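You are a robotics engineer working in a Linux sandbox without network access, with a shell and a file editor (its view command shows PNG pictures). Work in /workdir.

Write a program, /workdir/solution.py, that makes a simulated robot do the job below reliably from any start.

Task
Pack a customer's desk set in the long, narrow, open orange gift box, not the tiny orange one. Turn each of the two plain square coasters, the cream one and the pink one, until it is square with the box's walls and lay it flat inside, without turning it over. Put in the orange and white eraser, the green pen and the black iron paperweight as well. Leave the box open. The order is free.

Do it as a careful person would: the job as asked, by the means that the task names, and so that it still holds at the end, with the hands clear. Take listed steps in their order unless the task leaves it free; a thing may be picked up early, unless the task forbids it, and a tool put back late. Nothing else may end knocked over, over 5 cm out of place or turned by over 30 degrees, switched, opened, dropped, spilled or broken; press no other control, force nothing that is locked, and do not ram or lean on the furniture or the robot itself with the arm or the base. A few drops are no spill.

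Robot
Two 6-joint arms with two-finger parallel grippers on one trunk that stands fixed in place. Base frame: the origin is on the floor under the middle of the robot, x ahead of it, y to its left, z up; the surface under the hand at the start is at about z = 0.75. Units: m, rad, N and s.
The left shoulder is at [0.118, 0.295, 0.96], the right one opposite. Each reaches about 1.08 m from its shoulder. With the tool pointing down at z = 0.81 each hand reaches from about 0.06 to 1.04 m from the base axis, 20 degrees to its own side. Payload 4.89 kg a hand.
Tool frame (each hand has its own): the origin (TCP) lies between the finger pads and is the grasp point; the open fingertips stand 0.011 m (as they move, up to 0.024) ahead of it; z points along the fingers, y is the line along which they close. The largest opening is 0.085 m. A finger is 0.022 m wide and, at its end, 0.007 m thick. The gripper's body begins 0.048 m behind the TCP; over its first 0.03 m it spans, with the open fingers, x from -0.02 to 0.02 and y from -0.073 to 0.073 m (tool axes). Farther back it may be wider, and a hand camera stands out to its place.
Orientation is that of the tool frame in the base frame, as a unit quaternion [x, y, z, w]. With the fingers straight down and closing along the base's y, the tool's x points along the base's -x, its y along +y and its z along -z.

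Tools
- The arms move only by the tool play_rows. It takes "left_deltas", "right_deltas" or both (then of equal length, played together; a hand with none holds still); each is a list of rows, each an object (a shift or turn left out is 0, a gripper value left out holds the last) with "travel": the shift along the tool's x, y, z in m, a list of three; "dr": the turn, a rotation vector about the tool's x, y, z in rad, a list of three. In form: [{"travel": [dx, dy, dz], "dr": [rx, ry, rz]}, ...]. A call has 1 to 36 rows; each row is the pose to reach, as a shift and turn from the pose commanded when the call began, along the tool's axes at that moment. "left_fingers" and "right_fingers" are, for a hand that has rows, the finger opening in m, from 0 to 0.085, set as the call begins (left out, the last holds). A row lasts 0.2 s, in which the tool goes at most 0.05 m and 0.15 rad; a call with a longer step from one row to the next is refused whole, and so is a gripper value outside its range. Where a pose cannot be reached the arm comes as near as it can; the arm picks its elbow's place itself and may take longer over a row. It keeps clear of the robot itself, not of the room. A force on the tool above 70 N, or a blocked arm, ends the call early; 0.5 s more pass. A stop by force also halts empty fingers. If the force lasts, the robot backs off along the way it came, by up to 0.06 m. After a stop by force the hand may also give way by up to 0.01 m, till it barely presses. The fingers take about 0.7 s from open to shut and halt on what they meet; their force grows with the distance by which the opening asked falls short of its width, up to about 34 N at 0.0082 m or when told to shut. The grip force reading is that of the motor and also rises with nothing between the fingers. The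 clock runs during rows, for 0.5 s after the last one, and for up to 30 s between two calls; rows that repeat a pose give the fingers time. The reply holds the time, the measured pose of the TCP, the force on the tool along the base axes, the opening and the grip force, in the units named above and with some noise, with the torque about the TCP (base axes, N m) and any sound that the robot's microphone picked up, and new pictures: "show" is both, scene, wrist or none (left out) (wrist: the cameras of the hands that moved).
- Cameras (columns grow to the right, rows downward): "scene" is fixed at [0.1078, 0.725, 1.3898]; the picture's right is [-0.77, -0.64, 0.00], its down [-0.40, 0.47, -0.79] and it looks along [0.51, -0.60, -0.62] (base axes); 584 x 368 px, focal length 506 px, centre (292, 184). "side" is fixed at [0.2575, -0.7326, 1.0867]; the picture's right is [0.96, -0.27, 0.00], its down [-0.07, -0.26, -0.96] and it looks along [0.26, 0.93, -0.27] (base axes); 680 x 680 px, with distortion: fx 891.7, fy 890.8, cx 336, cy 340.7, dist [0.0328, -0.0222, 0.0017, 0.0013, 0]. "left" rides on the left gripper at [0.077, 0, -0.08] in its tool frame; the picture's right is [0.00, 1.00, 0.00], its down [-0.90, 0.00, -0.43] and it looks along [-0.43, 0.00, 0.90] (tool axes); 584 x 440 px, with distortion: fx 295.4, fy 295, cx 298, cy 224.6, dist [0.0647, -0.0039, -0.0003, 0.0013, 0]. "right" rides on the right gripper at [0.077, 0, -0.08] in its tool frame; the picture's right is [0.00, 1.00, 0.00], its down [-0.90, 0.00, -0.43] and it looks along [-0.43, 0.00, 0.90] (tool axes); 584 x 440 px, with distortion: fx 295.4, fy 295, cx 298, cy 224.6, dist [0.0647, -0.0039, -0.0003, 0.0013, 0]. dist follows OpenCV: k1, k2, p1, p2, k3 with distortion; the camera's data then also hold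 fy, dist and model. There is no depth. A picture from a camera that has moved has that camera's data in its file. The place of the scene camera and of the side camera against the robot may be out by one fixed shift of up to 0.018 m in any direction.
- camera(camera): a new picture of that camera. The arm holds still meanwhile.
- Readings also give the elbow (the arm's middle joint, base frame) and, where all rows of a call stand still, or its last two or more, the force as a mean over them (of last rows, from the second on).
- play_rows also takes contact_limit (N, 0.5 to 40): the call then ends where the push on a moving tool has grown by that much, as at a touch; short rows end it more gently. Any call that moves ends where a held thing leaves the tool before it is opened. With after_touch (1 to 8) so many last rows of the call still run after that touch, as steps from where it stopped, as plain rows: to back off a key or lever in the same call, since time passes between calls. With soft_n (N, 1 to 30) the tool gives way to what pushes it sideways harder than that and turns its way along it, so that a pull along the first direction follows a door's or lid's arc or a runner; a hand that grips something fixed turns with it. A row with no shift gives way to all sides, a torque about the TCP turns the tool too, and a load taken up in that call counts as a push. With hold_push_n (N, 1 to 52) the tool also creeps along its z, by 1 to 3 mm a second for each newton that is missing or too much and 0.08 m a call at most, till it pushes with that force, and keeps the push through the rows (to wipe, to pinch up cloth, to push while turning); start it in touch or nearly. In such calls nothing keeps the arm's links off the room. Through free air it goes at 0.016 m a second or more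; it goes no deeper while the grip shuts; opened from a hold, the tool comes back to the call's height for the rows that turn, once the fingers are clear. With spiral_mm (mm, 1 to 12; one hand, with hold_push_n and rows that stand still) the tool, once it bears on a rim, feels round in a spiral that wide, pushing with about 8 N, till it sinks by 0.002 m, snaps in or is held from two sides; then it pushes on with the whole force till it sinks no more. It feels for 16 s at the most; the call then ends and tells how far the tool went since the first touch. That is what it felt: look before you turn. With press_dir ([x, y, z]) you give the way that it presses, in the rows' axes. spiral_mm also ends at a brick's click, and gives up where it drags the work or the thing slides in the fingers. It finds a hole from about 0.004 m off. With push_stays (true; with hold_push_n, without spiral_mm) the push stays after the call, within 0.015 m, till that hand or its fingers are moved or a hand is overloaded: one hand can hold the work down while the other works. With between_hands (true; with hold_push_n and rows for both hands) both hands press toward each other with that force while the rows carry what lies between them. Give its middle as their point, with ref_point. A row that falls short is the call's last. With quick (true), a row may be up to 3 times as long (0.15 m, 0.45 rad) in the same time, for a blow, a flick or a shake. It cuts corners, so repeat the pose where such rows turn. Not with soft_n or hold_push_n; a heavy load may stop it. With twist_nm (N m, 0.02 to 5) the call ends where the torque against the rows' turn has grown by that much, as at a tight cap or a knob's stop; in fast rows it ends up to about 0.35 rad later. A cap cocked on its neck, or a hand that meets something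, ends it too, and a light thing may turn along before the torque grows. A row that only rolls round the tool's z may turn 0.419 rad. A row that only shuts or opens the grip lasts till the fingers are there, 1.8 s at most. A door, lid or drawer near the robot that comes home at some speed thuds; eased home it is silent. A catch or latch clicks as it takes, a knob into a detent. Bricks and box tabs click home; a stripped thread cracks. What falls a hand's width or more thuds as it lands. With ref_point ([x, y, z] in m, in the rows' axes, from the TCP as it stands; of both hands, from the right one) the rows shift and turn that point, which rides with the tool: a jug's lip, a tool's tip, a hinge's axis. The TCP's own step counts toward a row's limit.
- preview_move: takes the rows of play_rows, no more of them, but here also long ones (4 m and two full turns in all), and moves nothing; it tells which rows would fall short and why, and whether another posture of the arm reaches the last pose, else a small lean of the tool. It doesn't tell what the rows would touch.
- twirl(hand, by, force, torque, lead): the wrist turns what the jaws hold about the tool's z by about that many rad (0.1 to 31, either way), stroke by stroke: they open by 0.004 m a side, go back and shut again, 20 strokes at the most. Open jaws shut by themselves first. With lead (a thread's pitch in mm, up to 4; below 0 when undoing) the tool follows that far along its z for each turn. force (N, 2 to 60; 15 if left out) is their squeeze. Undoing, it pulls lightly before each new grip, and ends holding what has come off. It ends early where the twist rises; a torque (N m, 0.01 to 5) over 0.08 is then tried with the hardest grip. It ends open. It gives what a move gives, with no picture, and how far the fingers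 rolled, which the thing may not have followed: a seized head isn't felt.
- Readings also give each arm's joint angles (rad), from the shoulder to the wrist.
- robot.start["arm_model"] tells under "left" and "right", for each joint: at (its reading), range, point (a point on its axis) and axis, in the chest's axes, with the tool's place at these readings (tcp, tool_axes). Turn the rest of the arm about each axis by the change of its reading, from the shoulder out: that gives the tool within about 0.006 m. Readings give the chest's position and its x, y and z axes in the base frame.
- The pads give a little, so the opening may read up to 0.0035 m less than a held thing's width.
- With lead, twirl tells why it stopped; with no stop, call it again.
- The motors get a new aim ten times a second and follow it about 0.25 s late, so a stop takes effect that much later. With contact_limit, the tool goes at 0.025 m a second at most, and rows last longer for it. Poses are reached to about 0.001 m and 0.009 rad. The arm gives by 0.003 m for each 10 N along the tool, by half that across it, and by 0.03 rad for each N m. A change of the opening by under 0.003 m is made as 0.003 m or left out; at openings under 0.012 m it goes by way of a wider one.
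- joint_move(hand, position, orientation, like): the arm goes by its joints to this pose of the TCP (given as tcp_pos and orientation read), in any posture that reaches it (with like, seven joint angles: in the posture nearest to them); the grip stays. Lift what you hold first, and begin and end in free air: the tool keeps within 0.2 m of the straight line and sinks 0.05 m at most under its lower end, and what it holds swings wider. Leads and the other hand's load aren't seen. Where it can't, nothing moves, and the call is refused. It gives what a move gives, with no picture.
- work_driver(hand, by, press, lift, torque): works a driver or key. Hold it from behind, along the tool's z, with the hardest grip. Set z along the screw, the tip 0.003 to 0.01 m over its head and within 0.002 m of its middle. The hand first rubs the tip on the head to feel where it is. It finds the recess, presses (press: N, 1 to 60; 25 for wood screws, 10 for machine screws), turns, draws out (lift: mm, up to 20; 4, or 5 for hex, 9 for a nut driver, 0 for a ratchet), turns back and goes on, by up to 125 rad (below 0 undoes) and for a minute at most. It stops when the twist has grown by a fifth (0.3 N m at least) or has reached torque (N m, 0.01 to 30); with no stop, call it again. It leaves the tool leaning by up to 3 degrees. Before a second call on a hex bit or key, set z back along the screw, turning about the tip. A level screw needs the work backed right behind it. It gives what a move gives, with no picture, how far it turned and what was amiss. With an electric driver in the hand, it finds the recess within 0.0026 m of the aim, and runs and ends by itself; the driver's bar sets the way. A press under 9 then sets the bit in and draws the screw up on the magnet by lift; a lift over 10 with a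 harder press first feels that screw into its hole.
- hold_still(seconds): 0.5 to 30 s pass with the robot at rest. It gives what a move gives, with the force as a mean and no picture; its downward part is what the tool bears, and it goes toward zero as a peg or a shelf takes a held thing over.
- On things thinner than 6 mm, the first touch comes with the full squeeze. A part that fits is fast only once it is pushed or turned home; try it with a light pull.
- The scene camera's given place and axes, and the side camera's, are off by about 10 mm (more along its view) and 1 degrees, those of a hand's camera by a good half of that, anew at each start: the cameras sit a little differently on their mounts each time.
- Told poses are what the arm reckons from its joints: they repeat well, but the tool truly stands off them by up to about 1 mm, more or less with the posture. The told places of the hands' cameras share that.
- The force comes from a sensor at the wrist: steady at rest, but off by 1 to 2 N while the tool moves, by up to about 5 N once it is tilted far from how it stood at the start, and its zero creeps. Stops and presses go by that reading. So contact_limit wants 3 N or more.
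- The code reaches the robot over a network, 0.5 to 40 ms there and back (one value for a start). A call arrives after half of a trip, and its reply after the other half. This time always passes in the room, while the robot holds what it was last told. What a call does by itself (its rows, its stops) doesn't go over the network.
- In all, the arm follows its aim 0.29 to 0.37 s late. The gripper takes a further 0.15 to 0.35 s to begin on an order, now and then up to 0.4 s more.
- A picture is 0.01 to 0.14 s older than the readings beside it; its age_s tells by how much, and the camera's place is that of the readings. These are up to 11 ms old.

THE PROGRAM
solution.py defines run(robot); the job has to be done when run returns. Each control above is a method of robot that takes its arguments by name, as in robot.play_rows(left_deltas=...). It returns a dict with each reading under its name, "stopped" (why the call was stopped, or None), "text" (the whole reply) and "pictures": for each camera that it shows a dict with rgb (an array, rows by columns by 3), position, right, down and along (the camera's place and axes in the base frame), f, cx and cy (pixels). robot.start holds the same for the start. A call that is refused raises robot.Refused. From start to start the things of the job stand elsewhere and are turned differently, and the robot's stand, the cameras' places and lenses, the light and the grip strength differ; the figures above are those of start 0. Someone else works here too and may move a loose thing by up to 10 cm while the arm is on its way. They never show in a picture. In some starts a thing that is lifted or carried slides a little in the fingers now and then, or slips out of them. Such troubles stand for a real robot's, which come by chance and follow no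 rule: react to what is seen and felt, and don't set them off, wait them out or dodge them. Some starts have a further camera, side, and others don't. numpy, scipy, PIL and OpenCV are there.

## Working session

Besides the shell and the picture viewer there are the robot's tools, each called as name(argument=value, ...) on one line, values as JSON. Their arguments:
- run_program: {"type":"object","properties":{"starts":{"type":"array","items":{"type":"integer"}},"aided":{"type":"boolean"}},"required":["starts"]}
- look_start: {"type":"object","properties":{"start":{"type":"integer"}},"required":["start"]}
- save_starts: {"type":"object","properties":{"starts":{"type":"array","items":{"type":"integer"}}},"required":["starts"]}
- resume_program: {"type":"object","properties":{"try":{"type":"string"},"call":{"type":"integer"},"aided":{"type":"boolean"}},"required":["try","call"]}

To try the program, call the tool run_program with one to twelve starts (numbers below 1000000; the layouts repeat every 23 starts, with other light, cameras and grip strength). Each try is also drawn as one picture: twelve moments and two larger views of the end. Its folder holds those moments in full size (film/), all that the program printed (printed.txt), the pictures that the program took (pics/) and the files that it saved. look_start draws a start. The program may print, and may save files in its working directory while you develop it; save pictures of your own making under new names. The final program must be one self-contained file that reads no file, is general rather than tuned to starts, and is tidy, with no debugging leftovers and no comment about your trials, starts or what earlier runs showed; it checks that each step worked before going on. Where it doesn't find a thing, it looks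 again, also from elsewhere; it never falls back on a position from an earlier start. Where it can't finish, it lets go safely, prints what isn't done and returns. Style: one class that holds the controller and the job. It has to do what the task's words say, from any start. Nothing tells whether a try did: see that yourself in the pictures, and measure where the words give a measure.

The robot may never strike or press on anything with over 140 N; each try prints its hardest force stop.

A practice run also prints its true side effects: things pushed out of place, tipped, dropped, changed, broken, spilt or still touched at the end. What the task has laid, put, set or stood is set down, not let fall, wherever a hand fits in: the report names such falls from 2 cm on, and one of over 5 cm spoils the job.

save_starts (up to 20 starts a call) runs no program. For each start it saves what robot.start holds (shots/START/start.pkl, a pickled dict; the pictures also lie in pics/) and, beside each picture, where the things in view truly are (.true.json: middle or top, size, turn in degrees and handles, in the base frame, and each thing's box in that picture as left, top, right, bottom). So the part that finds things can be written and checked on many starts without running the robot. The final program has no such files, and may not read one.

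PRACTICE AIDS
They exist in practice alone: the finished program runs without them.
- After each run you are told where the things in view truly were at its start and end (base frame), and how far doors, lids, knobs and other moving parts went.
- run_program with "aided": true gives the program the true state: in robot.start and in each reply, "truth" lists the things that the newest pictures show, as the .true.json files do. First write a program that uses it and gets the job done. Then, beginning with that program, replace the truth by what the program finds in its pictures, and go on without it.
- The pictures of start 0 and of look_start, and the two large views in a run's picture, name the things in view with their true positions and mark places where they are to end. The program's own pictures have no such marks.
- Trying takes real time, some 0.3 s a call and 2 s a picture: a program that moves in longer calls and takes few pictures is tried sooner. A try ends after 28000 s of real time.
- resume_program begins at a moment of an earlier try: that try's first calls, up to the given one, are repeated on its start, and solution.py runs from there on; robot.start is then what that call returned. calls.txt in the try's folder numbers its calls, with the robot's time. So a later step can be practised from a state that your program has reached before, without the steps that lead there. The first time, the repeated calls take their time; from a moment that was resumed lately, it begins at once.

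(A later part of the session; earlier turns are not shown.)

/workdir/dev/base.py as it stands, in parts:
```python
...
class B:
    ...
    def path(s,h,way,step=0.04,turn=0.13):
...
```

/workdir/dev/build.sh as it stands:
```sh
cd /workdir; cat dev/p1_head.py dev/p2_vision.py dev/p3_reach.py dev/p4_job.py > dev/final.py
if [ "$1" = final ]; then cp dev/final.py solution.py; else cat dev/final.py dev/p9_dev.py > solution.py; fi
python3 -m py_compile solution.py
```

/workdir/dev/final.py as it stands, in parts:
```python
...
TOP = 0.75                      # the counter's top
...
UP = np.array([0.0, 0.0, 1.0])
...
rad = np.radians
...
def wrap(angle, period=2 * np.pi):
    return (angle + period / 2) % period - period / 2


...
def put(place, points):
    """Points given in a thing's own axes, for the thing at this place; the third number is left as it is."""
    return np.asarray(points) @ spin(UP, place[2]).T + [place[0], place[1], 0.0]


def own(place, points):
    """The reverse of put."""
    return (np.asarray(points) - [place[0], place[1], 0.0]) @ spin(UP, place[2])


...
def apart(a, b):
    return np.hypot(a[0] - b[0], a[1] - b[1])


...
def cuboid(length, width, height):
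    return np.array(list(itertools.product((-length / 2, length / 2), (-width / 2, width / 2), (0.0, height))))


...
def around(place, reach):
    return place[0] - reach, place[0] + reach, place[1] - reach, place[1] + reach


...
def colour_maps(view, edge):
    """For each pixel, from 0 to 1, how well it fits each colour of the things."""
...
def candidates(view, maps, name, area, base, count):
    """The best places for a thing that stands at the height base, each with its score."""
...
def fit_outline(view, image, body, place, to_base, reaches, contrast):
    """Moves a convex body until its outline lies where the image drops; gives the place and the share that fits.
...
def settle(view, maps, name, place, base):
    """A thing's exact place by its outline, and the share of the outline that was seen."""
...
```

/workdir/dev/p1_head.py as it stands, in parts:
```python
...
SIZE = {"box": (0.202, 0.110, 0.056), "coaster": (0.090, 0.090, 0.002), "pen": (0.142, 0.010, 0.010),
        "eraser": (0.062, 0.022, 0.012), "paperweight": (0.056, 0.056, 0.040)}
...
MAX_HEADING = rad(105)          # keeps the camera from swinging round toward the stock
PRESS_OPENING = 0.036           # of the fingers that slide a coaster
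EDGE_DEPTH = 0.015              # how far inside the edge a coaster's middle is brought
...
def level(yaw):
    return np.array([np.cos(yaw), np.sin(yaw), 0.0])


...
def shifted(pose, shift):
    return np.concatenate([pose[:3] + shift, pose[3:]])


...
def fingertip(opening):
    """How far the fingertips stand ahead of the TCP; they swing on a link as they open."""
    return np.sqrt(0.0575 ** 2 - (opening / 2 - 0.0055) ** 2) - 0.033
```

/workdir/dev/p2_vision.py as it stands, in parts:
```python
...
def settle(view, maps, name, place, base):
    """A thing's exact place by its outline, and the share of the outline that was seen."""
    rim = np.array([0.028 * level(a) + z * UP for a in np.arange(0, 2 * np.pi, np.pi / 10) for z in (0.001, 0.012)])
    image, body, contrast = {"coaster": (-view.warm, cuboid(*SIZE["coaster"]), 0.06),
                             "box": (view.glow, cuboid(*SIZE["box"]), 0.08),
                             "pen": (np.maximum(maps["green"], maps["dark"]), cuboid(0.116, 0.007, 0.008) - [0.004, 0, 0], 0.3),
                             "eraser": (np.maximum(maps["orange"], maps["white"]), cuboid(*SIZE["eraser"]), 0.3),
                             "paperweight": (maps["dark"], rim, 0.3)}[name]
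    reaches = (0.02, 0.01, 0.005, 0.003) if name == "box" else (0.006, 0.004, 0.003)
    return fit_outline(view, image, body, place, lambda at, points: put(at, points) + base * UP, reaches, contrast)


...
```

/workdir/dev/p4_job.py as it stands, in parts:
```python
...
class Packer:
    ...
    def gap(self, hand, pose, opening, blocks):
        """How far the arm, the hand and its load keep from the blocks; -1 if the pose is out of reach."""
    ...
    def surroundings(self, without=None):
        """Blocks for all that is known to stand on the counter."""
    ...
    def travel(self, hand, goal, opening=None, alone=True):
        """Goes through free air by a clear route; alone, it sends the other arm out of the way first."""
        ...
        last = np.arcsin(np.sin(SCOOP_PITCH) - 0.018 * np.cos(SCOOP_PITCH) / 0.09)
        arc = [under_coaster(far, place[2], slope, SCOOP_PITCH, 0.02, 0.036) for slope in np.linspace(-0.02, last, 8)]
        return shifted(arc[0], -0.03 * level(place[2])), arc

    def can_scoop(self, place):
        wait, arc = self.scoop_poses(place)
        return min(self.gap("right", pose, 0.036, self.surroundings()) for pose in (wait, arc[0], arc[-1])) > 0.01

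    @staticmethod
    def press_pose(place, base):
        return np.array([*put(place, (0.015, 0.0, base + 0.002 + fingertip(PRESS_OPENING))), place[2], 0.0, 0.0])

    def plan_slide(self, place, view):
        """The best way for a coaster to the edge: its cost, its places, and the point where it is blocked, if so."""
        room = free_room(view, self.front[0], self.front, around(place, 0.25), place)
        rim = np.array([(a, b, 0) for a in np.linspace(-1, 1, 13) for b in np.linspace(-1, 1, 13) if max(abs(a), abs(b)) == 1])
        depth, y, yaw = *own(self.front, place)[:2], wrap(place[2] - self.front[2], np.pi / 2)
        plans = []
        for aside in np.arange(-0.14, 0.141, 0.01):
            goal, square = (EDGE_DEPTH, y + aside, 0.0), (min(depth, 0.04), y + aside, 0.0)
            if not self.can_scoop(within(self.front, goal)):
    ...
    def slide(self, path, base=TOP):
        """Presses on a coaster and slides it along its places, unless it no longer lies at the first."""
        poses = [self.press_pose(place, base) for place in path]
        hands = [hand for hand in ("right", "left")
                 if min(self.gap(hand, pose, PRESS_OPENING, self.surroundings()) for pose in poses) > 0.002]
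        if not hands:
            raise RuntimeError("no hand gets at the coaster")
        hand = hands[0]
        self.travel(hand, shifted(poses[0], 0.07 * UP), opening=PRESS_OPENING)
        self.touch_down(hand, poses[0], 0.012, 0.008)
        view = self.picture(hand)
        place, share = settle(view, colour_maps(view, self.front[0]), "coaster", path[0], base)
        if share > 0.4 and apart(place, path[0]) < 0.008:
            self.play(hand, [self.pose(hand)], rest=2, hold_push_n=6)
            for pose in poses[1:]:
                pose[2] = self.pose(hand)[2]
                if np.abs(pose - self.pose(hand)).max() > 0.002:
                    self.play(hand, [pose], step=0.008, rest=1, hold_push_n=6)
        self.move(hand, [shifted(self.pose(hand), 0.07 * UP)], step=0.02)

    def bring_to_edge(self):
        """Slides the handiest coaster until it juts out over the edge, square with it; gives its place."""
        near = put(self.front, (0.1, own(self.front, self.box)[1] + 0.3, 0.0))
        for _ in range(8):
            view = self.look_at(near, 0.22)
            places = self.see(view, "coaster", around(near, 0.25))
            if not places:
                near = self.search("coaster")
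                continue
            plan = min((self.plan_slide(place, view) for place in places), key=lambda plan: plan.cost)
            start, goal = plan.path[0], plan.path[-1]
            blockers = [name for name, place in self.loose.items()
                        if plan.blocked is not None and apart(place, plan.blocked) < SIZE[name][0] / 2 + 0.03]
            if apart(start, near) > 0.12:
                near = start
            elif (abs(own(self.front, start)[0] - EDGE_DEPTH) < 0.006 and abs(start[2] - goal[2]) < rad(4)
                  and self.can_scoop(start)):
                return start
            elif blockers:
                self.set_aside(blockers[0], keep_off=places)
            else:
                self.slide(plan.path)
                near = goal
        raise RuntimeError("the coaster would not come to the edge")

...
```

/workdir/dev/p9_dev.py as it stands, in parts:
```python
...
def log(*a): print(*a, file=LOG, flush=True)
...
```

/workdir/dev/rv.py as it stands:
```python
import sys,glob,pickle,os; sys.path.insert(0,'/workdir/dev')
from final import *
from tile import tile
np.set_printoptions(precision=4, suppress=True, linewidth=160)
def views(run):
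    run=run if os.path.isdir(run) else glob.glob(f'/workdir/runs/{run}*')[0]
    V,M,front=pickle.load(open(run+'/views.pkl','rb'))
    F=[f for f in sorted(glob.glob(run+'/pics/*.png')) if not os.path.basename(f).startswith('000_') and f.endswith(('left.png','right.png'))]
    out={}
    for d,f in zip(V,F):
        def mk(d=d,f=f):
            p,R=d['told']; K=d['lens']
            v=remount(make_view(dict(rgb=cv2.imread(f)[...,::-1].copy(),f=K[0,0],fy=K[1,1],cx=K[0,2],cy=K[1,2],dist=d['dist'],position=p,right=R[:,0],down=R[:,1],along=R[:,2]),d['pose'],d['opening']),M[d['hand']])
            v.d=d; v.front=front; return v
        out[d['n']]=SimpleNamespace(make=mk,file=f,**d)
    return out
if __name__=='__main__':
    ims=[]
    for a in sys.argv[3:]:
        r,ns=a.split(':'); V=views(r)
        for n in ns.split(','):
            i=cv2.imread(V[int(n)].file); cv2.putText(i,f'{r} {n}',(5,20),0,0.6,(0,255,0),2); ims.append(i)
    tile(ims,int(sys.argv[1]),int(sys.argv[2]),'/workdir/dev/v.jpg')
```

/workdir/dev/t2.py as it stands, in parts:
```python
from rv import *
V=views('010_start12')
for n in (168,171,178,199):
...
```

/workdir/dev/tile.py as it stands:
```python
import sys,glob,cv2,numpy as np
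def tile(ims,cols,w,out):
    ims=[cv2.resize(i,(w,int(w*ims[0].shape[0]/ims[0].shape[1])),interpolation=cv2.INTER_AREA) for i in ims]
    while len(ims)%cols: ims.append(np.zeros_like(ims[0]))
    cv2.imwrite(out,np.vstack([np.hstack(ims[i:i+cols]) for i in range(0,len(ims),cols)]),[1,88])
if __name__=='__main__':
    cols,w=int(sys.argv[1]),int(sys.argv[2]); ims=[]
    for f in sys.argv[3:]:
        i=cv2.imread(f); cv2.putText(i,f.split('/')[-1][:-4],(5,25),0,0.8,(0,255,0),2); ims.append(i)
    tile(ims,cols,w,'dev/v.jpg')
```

```bash
cd /workdir/dev; cat > t3.py <<'E'
from rv import *
import final
def cyl(r,a,b): return np.array([(x,r*np.cos(t),r+r*np.sin(t)) for x in (a,b) for t in np.arange(0,2*np.pi,np.pi/6)])
B={'old':cuboid(0.116, 0.007, 0.008) - [0.004, 0, 0],'c5':cyl(.005,-.064,.053),'c45':cyl(.0045,-.064,.053)}
for r in ('009_start0','010_start1','010_start2','010_start12','010_start14'):
    V=views(r); last=None; k=0
    for n,d in V.items():
        t=d.truth.get('pen')
        if not t or t['centre'][2]>0.757: continue
        dist=np.linalg.norm(d.told[0]-t['centre'])
        if dist>0.33 or (r=='010_start12' and n>180): continue
        v=d.make(); maps=colour_maps(v,v.front[0])
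        C=candidates(v,maps,'pen',around(t['centre'],0.14),TOP,4)
        if not C: print(r,n,'none'); continue
        e=lambda p:'(%4.1f %4.1f %4.1f)'%(*(1000*own((*t['centre'][:2],rad(t['yaw'])),p)[:2]),wrap(np.degrees(p[2])-t['yaw'],180))
        p,s=C[0]; o='%s %3d d%.2f s%.2f %s'%(r[4:],n,dist,s,e(p))
        for k,b in B.items():
            q,sh=fit_outline(v,np.maximum(maps['green'],maps['dark']),b,p,lambda at,pts:put(at,pts)+TOP*UP,(0.006,0.004,0.003),0.3); o+=' %s %s %.2f'%(k,e(q),sh)
        print(o,'2nd %.2f'%C[1][1] if len(C)>1 else '')
E
python3 t3.py
```

```text
start0 120 d0.33 s0.71 ( 2.0  0.3 -3.0) old ( 0.7  0.3  0.6) 0.50 c5 ( 1.9 -0.4  0.6) 0.50 c45 ( 2.0  0.1  0.3) 0.47 2nd 0.43
start0 158 d0.22 s0.97 ( 2.0  0.3  1.0) old ( 3.1  0.9  0.5) 0.82 c5 ( 2.0  0.8  0.9) 0.91 c45 ( 2.0  0.8  0.6) 0.94 2nd 0.47
010_start1 46 none
010_start1 89 none
010_start1 102 none
010_start1 115 none
010_start1 127 none
010_start1 140 none
010_start1 153 none
010_start1 166 none
010_start1 183 none
010_start1 195 none
010_start1 207 none
010_start1 218 none
010_start1 230 none
010_start1 243 none
010_start1 256 none
010_start1 265 none
start1 284 d0.26 s0.40 (-2.0 -0.4 -4.0) old (-2.1 -1.7  2.1) 0.17 c5 (-2.0 -1.6  1.9) 0.19 c45 (-2.1 -1.9  1.8) 0.19 
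start1 303 d0.21 s0.95 (-4.3  1.1  0.0) old (-3.7  0.9 -0.5) 0.89 c5 (-4.3  0.8 -0.4) 0.87 c45 (-4.3  0.8 -0.4) 0.88 
start2  41 d0.32 s0.96 (-2.0 -0.2  2.0) old (-1.3  0.3  0.3) 0.98 c5 (-2.0  0.6  0.4) 0.96 c45 (-2.0  0.5  0.3) 0.95 2nd 0.54
start2  46 d0.16 s0.40 (-21.7 -4.3 18.0) old (-22.9 -0.2  0.9) 0.19 c5 (-23.5  1.8  0.6) 0.15 c45 (-23.5  2.0  0.6) 0.15 
start2  54 d0.33 s0.95 (-2.0 -0.2  2.0) old (-2.3  0.3  0.4) 0.94 c5 (-2.0  0.6  0.3) 0.95 c45 (-2.0  0.4  0.3) 0.95 2nd 0.51
start2  81 d0.32 s0.96 (-0.0 -0.0  2.0) old (-1.1  0.5  0.3) 0.96 c5 (-0.0  0.8  0.3) 0.96 c45 (-0.0  0.6  0.3) 0.97 2nd 0.56
010_start2 86 none
010_start2 99 none
010_start2 135 none
start2 154 d0.21 s0.64 (-30.3  0.8 -6.0) old (-30.1  2.0 -4.2) 0.23 c5 (-30.4 -0.3  0.6) 0.38 c45 (-30.2  1.8 -4.2) 0.26 
start2 175 d0.21 s0.95 (-4.0 -0.4  2.0) old (-3.2 -0.0  0.2) 0.92 c5 (-4.0  0.0  0.3) 0.95 c45 (-4.0  0.0  0.2) 0.95 2nd 0.43
start12 168 d0.32 s0.92 (-0.0  0.0  1.0) old (-0.9  1.1 -0.4) 0.88 c5 (-0.0  0.6 -0.4) 0.90 c45 (-0.0  0.9 -0.4) 0.88 2nd 0.50
start12 171 d0.22 s0.93 (-2.0 -0.1  1.0) old (-2.2  5.1 -0.7) 0.46 c5 (-2.1  2.6 -0.9) 0.79 c45 (-2.1  2.7 -1.1) 0.71 2nd 0.61
start12 178 d0.22 s0.89 (-0.1  2.0  1.0) old (-0.4  5.8 -0.9) 0.46 c5 (-0.1  4.8 -1.6) 0.64 c45 (-0.1  5.0 -1.3) 0.67 2nd 0.59
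010_start14 46 none
010_start14 89 none
010_start14 102 none
010_start14 115 none
010_start14 127 none
010_start14 140 none
010_start14 153 none
010_start14 166 none
010_start14 183 none
010_start14 195 none
010_start14 207 none
010_start14 218 none
010_start14 230 none
010_start14 243 none
010_start14 256 none
010_start14 265 none
start14 284 d0.26 s0.40 (-2.0 -0.4 -4.0) old (-2.1 -1.7  2.1) 0.17 c5 (-2.0 -1.6  1.9) 0.19 c45 (-2.1 -1.9  1.8) 0.19 
start14 303 d0.21 s0.95 (-4.3  1.1  0.0) old (-3.7  0.9 -0.5) 0.89 c5 (-4.3  0.8 -0.4) 0.87 c45 (-4.3  0.8 -0.4) 0.88 
```

```bash
cd /workdir/dev; python3 - <<'E'
import re
def sub(f,a,b):
    s=open(f).read(); assert s.count(a)==1,(f,a,s.count(a)); open(f,'w').write(s.replace(a,b))
sub('rv.py',"run=run if os.path.isdir(run) else glob.glob(f'/workdir/runs/{run}*')[0]","run='/workdir/runs/'+run")
sub('p2_vision.py','''    image, body, contrast = {"coaster": (-view.warm, cuboid(*SIZE["coaster"]), 0.06),
                             "box": (view.glow, cuboid(*SIZE["box"]), 0.08),
                             "pen": (np.maximum(maps["green"], maps["dark"]), cuboid(0.116, 0.007, 0.008) - [0.004, 0, 0], 0.3),
''','''    barrel = np.array([(x, *0.005 * (level(a)[:2] + [0, 1])) for a in rad(np.arange(0, 360, 30)) for x in (-0.064, 0.053)])
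    image, body, contrast = {"coaster": (-view.warm, cuboid(*SIZE["coaster"]), 0.06),
                             "box": (view.glow, cuboid(*SIZE["box"]), 0.08),
                             "pen": (np.maximum(maps["green"], maps["dark"]), barrel, 0.3),
''')
sub('p1_head.py','PRESS_OPENING = 0.036           # of the fingers that slide a coaster','PRESS_OPENINGS = (0.06, 0.045, 0.03, 0.015)     # of the fingers that slide a coaster: the wider, the better it turns')
sub('p4_job.py','''    @staticmethod
    def press_pose(place, base):
        return np.array([*put(place, (0.015, 0.0, base + 0.002 + fingertip(PRESS_OPENING))), place[2], 0.0, 0.0])

''','')
sub('p4_job.py','''        poses = [self.press_pose(place, base) for place in path]
        hands = [hand for hand in ("right", "left")
                 if min(self.gap(hand, pose, PRESS_OPENING, self.surroundings()) for pose in poses) > 0.002]
        if not hands:
            raise RuntimeError("no hand gets at the coaster")
        hand = hands[0]
        self.travel(hand, shifted(poses[0], 0.07 * UP), opening=PRESS_OPENING)
''','''        for hand, opening in itertools.product(("right", "left"), PRESS_OPENINGS):
            poses = [np.array([*put(place, (0.015, 0.0, base + 0.002 + fingertip(opening))), place[2], 0, 0]) for place in path]
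            if min(self.gap(hand, pose, opening, self.surroundings()) for pose in poses) > 0.004:
                break
        else:
            raise RuntimeError("no hand gets at the coaster")
        self.travel(hand, shifted(poses[0], 0.07 * UP), opening=opening)
''')
sub('p4_job.py','''            elif (abs(own(self.front, start)[0] - EDGE_DEPTH) < 0.006 and abs(start[2] - goal[2]) < rad(4)
                  and self.can_scoop(start)):''','''            elif (abs(own(self.front, start)[0] - EDGE_DEPTH) < 0.005 and abs(start[2] - goal[2]) < rad(15)
                  and self.can_scoop(start)):''')
E
cd ..; sh dev/build.sh; sed -n '1,400p' runs/010_start14/log.txt | grep -n "slide\|find coaster" | cut -c1-250 | sed -n '1,40p'
```

```text
62:   find coaster [ 0.5017 -0.0081  0.0164] q0.99 err(0.7 -0.1 -0.1) [ 0.5108 -0.1719  1.2771] q0.97 err(0.8 0.1 0.2)
63:> plan_slide [ 0.5017 -0.0081  0.0164]
64:< plan_slide namespace(cost=np.float64(0.023961130229302487), path=[array([ 0.5017, -0.0081,  0.0164]), array([ 0.5017, -0.0081,  0.0164]), array([ 0.5017, -0.0081,  0.0037]), array([ 0.4783, -0.0082,  0.0037])], blocked=None)
65:> plan_slide [ 0.5108 -0.1719  1.2771]
66:< plan_slide namespace(cost=np.float64(0.03876439960451193), path=[array([ 0.5108, -0.1719, -0.2937]), array([ 0.5108, -0.1719, -0.2937]), array([ 0.5039, -0.172 ,  0.0037]), array([ 0.4789, -0.1721,  0.0037])], blocked=None)
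67:> slide
69:  #43 touch_down<slide r 6 t73 {'contact_limit': 5} [ 0.5167 -0.0081  0.7869] [ 1. -0.  0.] F [0.0, -0.4, 0.3] w 0.0363 g 0.1  
70:  #44 touch_down<slide r 10 t75 {'contact_limit': 3} [ 0.5172 -0.0083  0.775 ] [ 1.  0. -0.] F [0.1, -0.4, 0.8] w 0.0363 g 0.1 stopped in row 8 (right hand): TOUCH; the commanded pose now lies on the row's line, as far along as the tool got 
74:  #47 slide<w r 3 t78 {'hold_push_n': 6} [ 0.5172 -0.0082  0.7747] [ 1.  0. -0.] F [-1.4, -1.0, 6.8] w 0.0363 g 0.1  
75:  #48 slide<w r 2 t79 {'hold_push_n': 6} [ 0.5174 -0.008   0.7747] [1. 0. 0.] F [0.8, -2.7, 7.1] w 0.0363 g 1.2  
76:  #49 slide<w r 2 t80 {'hold_push_n': 6} [ 0.5168 -0.008   0.7747] [1. 0. 0.] F [1.5, -0.8, 4.9] w 0.0363 g 0.7  
77:  #50 slide<w r 4 t81 {'hold_push_n': 6} [ 0.4932 -0.0074  0.7744] [ 0.  0. -0.] F [2.4, -0.5, 6.1] w 0.0363 g 0.3  
78:  #51 move<slide r 4 t83  [ 0.4923 -0.0082  0.8424] [-0. -0. -0.] F [-0.1, -0.4, 0.3] w 0.0363 g 0.0  
83:   find coaster [ 0.4782 -0.0073  0.0069] q1.00 err(0.2 -0.3 0.4) [ 0.5105 -0.1719  1.2768] q0.98 err(0.5 0.1 0.2)
84:> plan_slide [ 0.4782 -0.0073  0.0069]
85:< plan_slide namespace(cost=np.float64(0.000244376247389531), path=[array([ 0.4782, -0.0073,  0.0069]), array([ 0.4782, -0.0073,  0.0069]), array([ 0.4782, -0.0073,  0.0037]), array([ 0.4783, -0.0073,  0.0037])], blocked=None)
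86:> plan_slide [ 0.5105 -0.1719  1.2768]
87:< plan_slide namespace(cost=np.float64(0.03861551487951937), path=[array([ 0.5105, -0.1719, -0.294 ]), array([ 0.5105, -0.1719, -0.294 ]), array([ 0.5039, -0.172 ,  0.0037]), array([ 0.4789, -0.1721,  0.0037])], blocked=None)
124:   find coaster [ 0.5108 -0.1716  1.2771] q0.97 err(0.8 0.4 0.2)
125:> plan_slide [ 0.5108 -0.1716  1.2771]
126:< plan_slide namespace(cost=np.float64(0.03876734364617431), path=[array([ 0.5108, -0.1716, -0.2937]), array([ 0.5108, -0.1716, -0.2937]), array([ 0.5039, -0.1716,  0.0037]), array([ 0.4789, -0.1717,  0.0037])], blocked=None)
131:   find coaster [ 0.5104 -0.1718  1.2755] q1.00 err(0.4 0.2 0.1)
132:> plan_slide [ 0.5104 -0.1718  1.2755]
133:< plan_slide namespace(cost=np.float64(0.03859392648266112), path=[array([ 0.5104, -0.1718, -0.2953]), array([ 0.5104, -0.1718, -0.2953]), array([ 0.5039, -0.1719,  0.0037]), array([ 0.4789, -0.172 ,  0.0037])], blocked=None)
134:> slide
136:  #86 touch_down<slide r 6 t152 {'contact_limit': 5} [ 0.5241 -0.1763  0.7874] [-17.   0.   0.] F [0.0, -1.0, 0.4] w 0.0359 g 0.0  
137:  #87 touch_down<slide r 11 t155 {'contact_limit': 3} [ 0.5249 -0.1755  0.7749] [-17.   0.   0.] F [-0.5, -0.5, 1.0] w 0.0359 g 0.1 stopped in row 9 (right hand): TOUCH; the commanded pose now lies on the row's line, as far along as the tool got 
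141:  #90 slide<w r 3 t157 {'hold_push_n': 6} [ 0.5249 -0.1754  0.7747] [-17.   0.   0.] F [-1.9, -1.0, 7.4] w 0.0363 g 0.5  
142:  #91 slide<w r 2 t158 {'hold_push_n': 6} [ 0.5249 -0.1763  0.7748] [-17.   0.   0.] F [-0.5, 0.6, 7.0] w 0.0363 g 0.5  
143:  #92 slide<w r 11 t161 {'hold_push_n': 6} [ 0.5194 -0.1727  0.7748] [-0. -0. -0.] F [0.4, -1.2, 5.0] w 0.0359 g 0.0  
144:  #93 slide<w r 5 t163 {'hold_push_n': 6} [ 0.4944 -0.1719  0.7749] [0. 0. 0.] F [1.5, -1.0, 4.6] w 0.0363 g 0.2  
145:  #94 move<slide r 4 t164  [ 0.4929 -0.1719  0.8422] [ 0. -0. -0.] F [0.0, -0.5, -0.4] w 0.0359 g 0.0  
150:   find coaster [ 0.4845 -0.1701  1.3159] q1.00 err(0.5 -0.1 0.4)
151:> plan_slide [ 0.4845 -0.1701  1.3159]
152:< plan_slide namespace(cost=np.float64(0.015908610140777248), path=[array([ 0.4845, -0.1701, -0.2549]), array([ 0.4845, -0.1701, -0.2549]), array([ 0.4845, -0.1701,  0.0037]), array([ 0.4789, -0.1701,  0.0037])], blocked=None)
153:> slide
155:  #99 touch_down<slide r 6 t173 {'contact_limit': 5} [ 0.4991 -0.1744  0.7872] [-15.  -0.  -0.] F [-0.2, -1.1, 0.2] w 0.0359 g 0.0  
156:  #100 touch_down<slide r 11 t175 {'contact_limit': 3} [ 0.499  -0.1742  0.7749] [-15.  -0.  -0.] F [-0.2, -0.6, 0.9] w 0.0359 g 0.0 stopped in row 9 (right hand): TOUCH; the commanded pose now lies on the row's line, as far along as the tool got
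160:  #103 slide<w r 3 t177 {'hold_push_n': 6} [ 0.499  -0.1742  0.7747] [-15.   0.   0.] F [-1.4, -1.3, 6.1] w 0.0359 g 0.1  
161:  #104 slide<w r 2 t178 {'hold_push_n': 6} [ 0.4991 -0.1742  0.7747] [-14.   0.   0.] F [-1.3, -0.9, 5.7] w 0.0363 g 0.4  
```

```bash
cd /workdir/dev; cat > t4.py <<'E'
from rv import *
TN = {"box": ["small persimmon gift box"], "coaster": ["cream pulp coaster", "pink pulp coaster"], "pen": ["pen"], "eraser": ["eraser"], "paperweight": ["iron paperweight"]}
import re
def inbox_views(r):
    V=views(r); L=open(f'/workdir/runs/{r}/log.txt').read().split('\n'); out=[]; flag=False
    for l in L:
        if l.startswith(('> lower_coaster','> set_down')): flag=True
        m=re.match(r'  #(\d+) camera',l)
        if m and flag: out.append(V[int(m[1])]); flag=False
    return out
if __name__=='__main__':
  for r in sys.argv[1:]:
    for d in inbox_views(r):
        v=d.make(); maps=colour_maps(v,v.front[0]); o='%s %d'%(r[4:],d.n)
        for name in TN:
            T=[d.truth[n] for n in TN[name] if n in d.truth and apart(d.truth[n]['centre'],d.box)<0.1]
            base=TOP+(0 if name=='box' else .003 if name in('coaster','paperweight') else .007)
            C=candidates(v,maps,name,around(d.box,0.12),base,2)
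            if T or C: o+=' |%s%s'%(name[:3],'' if T else '(absent)')
            for p,s in C:
                q,sh=settle(v,maps,name,p,base)
                t=min(T,key=lambda t:apart(q,t['centre']),default=None)
                o+=' s%.2f/%.2f'%(s,sh)+('(%.0f %.0f %.0f)'%(*(1000*(q[:2]-t['centre'][:2])),wrap(np.degrees(q[2])-t['yaw'],{'coaster':90,'paperweight':1e-3}.get(name,180))) if t else '')
        print(o)
E
python3 t4.py 009_start0 010_start1 010_start2 010_start12 010_start14
```

```text
start0 77 |box s0.93/1.00(-0 1 0) s0.48/0.56(20 24 0) |coa s0.74/1.00(-1 1 0) |era(absent) s0.54/0.10 s0.49/0.11
start0 116 |box s0.93/1.00(-0 1 0) s0.48/0.56(20 24 0) |coa s0.90/0.99(0 0 0) |era(absent) s0.53/0.10 s0.48/0.23
start0 136 |box s0.95/1.00(-1 -0 0) s0.48/0.46(47 54 0) |coa s0.89/0.94(0 -1 0) |era(absent) s0.53/0.26 s0.48/0.18 |pap s0.91/0.74(-2 0 -0)
start0 155 |box s0.94/1.00(-1 -0 0) s0.48/0.47(46 54 0) |coa |era s0.61/0.63(2 -24 -1) s0.52/0.18(-46 -26 -24) |pap s0.91/0.70(-2 0 -0)
start0 174 |box s0.95/1.00(-0 -0 0) s0.47/0.48(46 54 0) |coa |pen s0.92/0.86(-1 -2 -1) s0.51/0.56(-8 -41 -1) |era s0.64/0.34(-4 5 16) s0.62/0.46(-52 -28 -15) |pap s0.89/0.85(-1 -0 -0)
start1 77 |box s0.85/1.00(0 1 0) s0.44/0.35(-48 -42 -90) |coa s0.98/1.00(1 1 0) |era(absent) s0.47/0.16 s0.45/0.18 |pap(absent) s0.54/0.04 s0.41/0.11
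start1 128 |box s0.85/1.00(1 1 0) s0.44/0.35(-48 -42 -90) |coa s1.00/1.00(-1 -1 0) |era(absent) s0.48/0.18 s0.46/0.15 |pap(absent) s0.57/0.04 s0.41/0.15
start1 152 |box s0.89/1.00(-0 -0 0) s0.44/0.45(3 74 0) |coa s1.00/0.96(1 0 0) |era(absent) s0.55/0.11 s0.50/0.18 |pap s0.87/0.78(-0 -0 0) s0.60/0.15(-84 142 -0)
start1 185 |box s0.89/1.00(0 -0 0) s0.44/0.35(-48 -45 -90) |coa |era s0.68/0.56(2 -2 -0) s0.55/0.15(-1 -54 90) |pap s0.86/0.87(0 -0 0) s0.60/0.15(-84 143 -0)
start1 207 |box s0.90/1.00(0 -1 0) s0.43/0.35(-47 -45 -90) |coa |pen s0.74/0.63(1 3 -0) s0.63/0.53(-19 39 -1) |era s0.72/0.58(2 -2 -0) s0.47/0.24(47 -21 90) |pap s0.83/0.70(-0 -0 -0) s0.62/0.17(-87 150 0)
start2 78 |box s0.92/1.00(0 1 1) s0.54/0.30(-12 -63 -89) |coa s0.95/1.00(0 0 0)
start2 131 |box s0.92/1.00(0 1 1) s0.54/0.30(-12 -63 -89) |coa s0.98/0.96(0 1 0)
start2 151 |box s0.92/0.94(1 1 0) s0.54/0.40(65 -13 -89) |coa s0.74/0.73(3 1 1) |era(absent) s0.42/0.27 |pap s0.79/0.93(2 -0 -0)
start2 172 |box s0.92/0.95(1 1 1) s0.54/0.39(65 -13 -89) |coa |era s0.64/0.68(1 1 -0) s0.43/0.24(8 -53 -47) |pap s0.78/0.85(2 0 0)
start2 193 |box s0.91/0.95(1 1 1) s0.52/0.38(65 -13 -89) |coa |pen s0.91/0.88(4 -2 -0) s0.43/0.62(-37 17 -0) |era s0.64/0.74(-0 1 0) s0.42/0.24(20 -55 -86) |pap s0.73/0.59(4 -0 -0) s0.41/0.28(-80 98 -0)
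start12 77 |box s0.85/0.97(1 -0 -0) s0.48/0.62(18 9 -0) |coa s1.00/1.00(1 -1 -0)
start12 119 |box s0.85/0.99(1 -0 -0) s0.49/0.62(18 9 -0) |coa s1.00/0.93(1 0 -0) |pap(absent) s0.42/0.09
start12 138 |box s0.83/1.00(-1 -0 -0) s0.50/0.48(52 27 -0) |coa s1.00/0.81(-1 -1 -1) s0.41/0.26(-94 56 -28) |pap s0.88/1.00(-2 -0 0)
start12 161 |box s0.83/1.00(-1 -0 -0) s0.50/0.48(61 31 -0) |coa s0.43/0.27(-95 55 -26) |era s0.66/0.53(1 2 1) |pap s0.87/1.00(-1 -0 0)
start14 78 |box s0.95/0.87(1 0 0) s0.48/0.56(1 18 0) |coa s0.86/1.00(0 0 0) |era(absent) s0.61/0.21 s0.52/0.15
start14 281 |box s0.96/0.83(1 0 0) s0.46/0.44(-0 -101 0) |coa s0.85/1.00(0 0 0) |era(absent) s0.64/0.23 s0.58/0.18 |pap s0.59/0.30(-0 -2 -0)
start14 300 |box s0.93/0.76(1 1 0) s0.45/0.45(-0 -101 0) |coa |era s0.85/0.69(-1 1 -0) s0.44/0.29(53 -38 -0) |pap s0.59/0.33(-1 -2 -0)
start14 318 |box s0.95/0.81(1 1 0) s0.44/0.55(0 -53 0) |coa |pen s0.77/0.71(1 -3 -1) s0.51/0.50(21 -38 -1) |era s0.87/0.82(0 0 -0) |pap s0.59/0.33(9 17 0)
```

```bash
cd /workdir; grep -h "move<scoop\|move<fingers\|move<travel r" runs/0{09,10}*/log.txt | grep -v "g 0\.[0-9]" | sed 's/.* w /w /' | awk '{print $2,$4}' | sort | uniq -c | sort -k2 | awk '{printf "%s:%s/%s ",$1,$2,$3}'; echo; cat runs/010_start1/calls.txt | sed -n '1,3p' | cut -c1-300; ls runs/010_start1
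```

```text
1:0.0/26.2 1:0.002/19.4 2:0.002/19.5 2:0.002/20.0 1:0.002/20.5 1:0.002/27.1 1:0.002/27.2 1:0.002/27.3 2:0.002/27.4 1:0.002/27.5 1:0.002/27.6 1:0.002/27.7 1:0.002/28.4 2:0.002/28.9 3:0.002/29.7 2:0.002/29.8 1:0.002/29.9 1:0.0021/26.3 1:0.0021/26.4 3:0.0021/26.7 1:0.0021/27.0 1:0.0099/32.5 1:0.01/33.8 1:0.0101/33.7 1:0.0101/34.0 1:0.0101/35.7 1:0.0191/33.8 1:0.0191/34.0 1:0.0191/34.1 1:0.0191/35.9 1:0.0192/25.9 1:0.0192/33.3 1:0.0192/33.7 1:0.0218/33.5 1:0.0218/34.0 1:0.0218/34.3 1:0.0218/35.5 1:0.0219/32.4 1:0.0219/34.0 1:0.022/26.6 
1 4.1 s play_rows
2 5.8 s play_rows
3 6.9 s play_rows
calls.txt
film
film.png
log.txt
pics
printed.txt
solution.py
views.pkl
```

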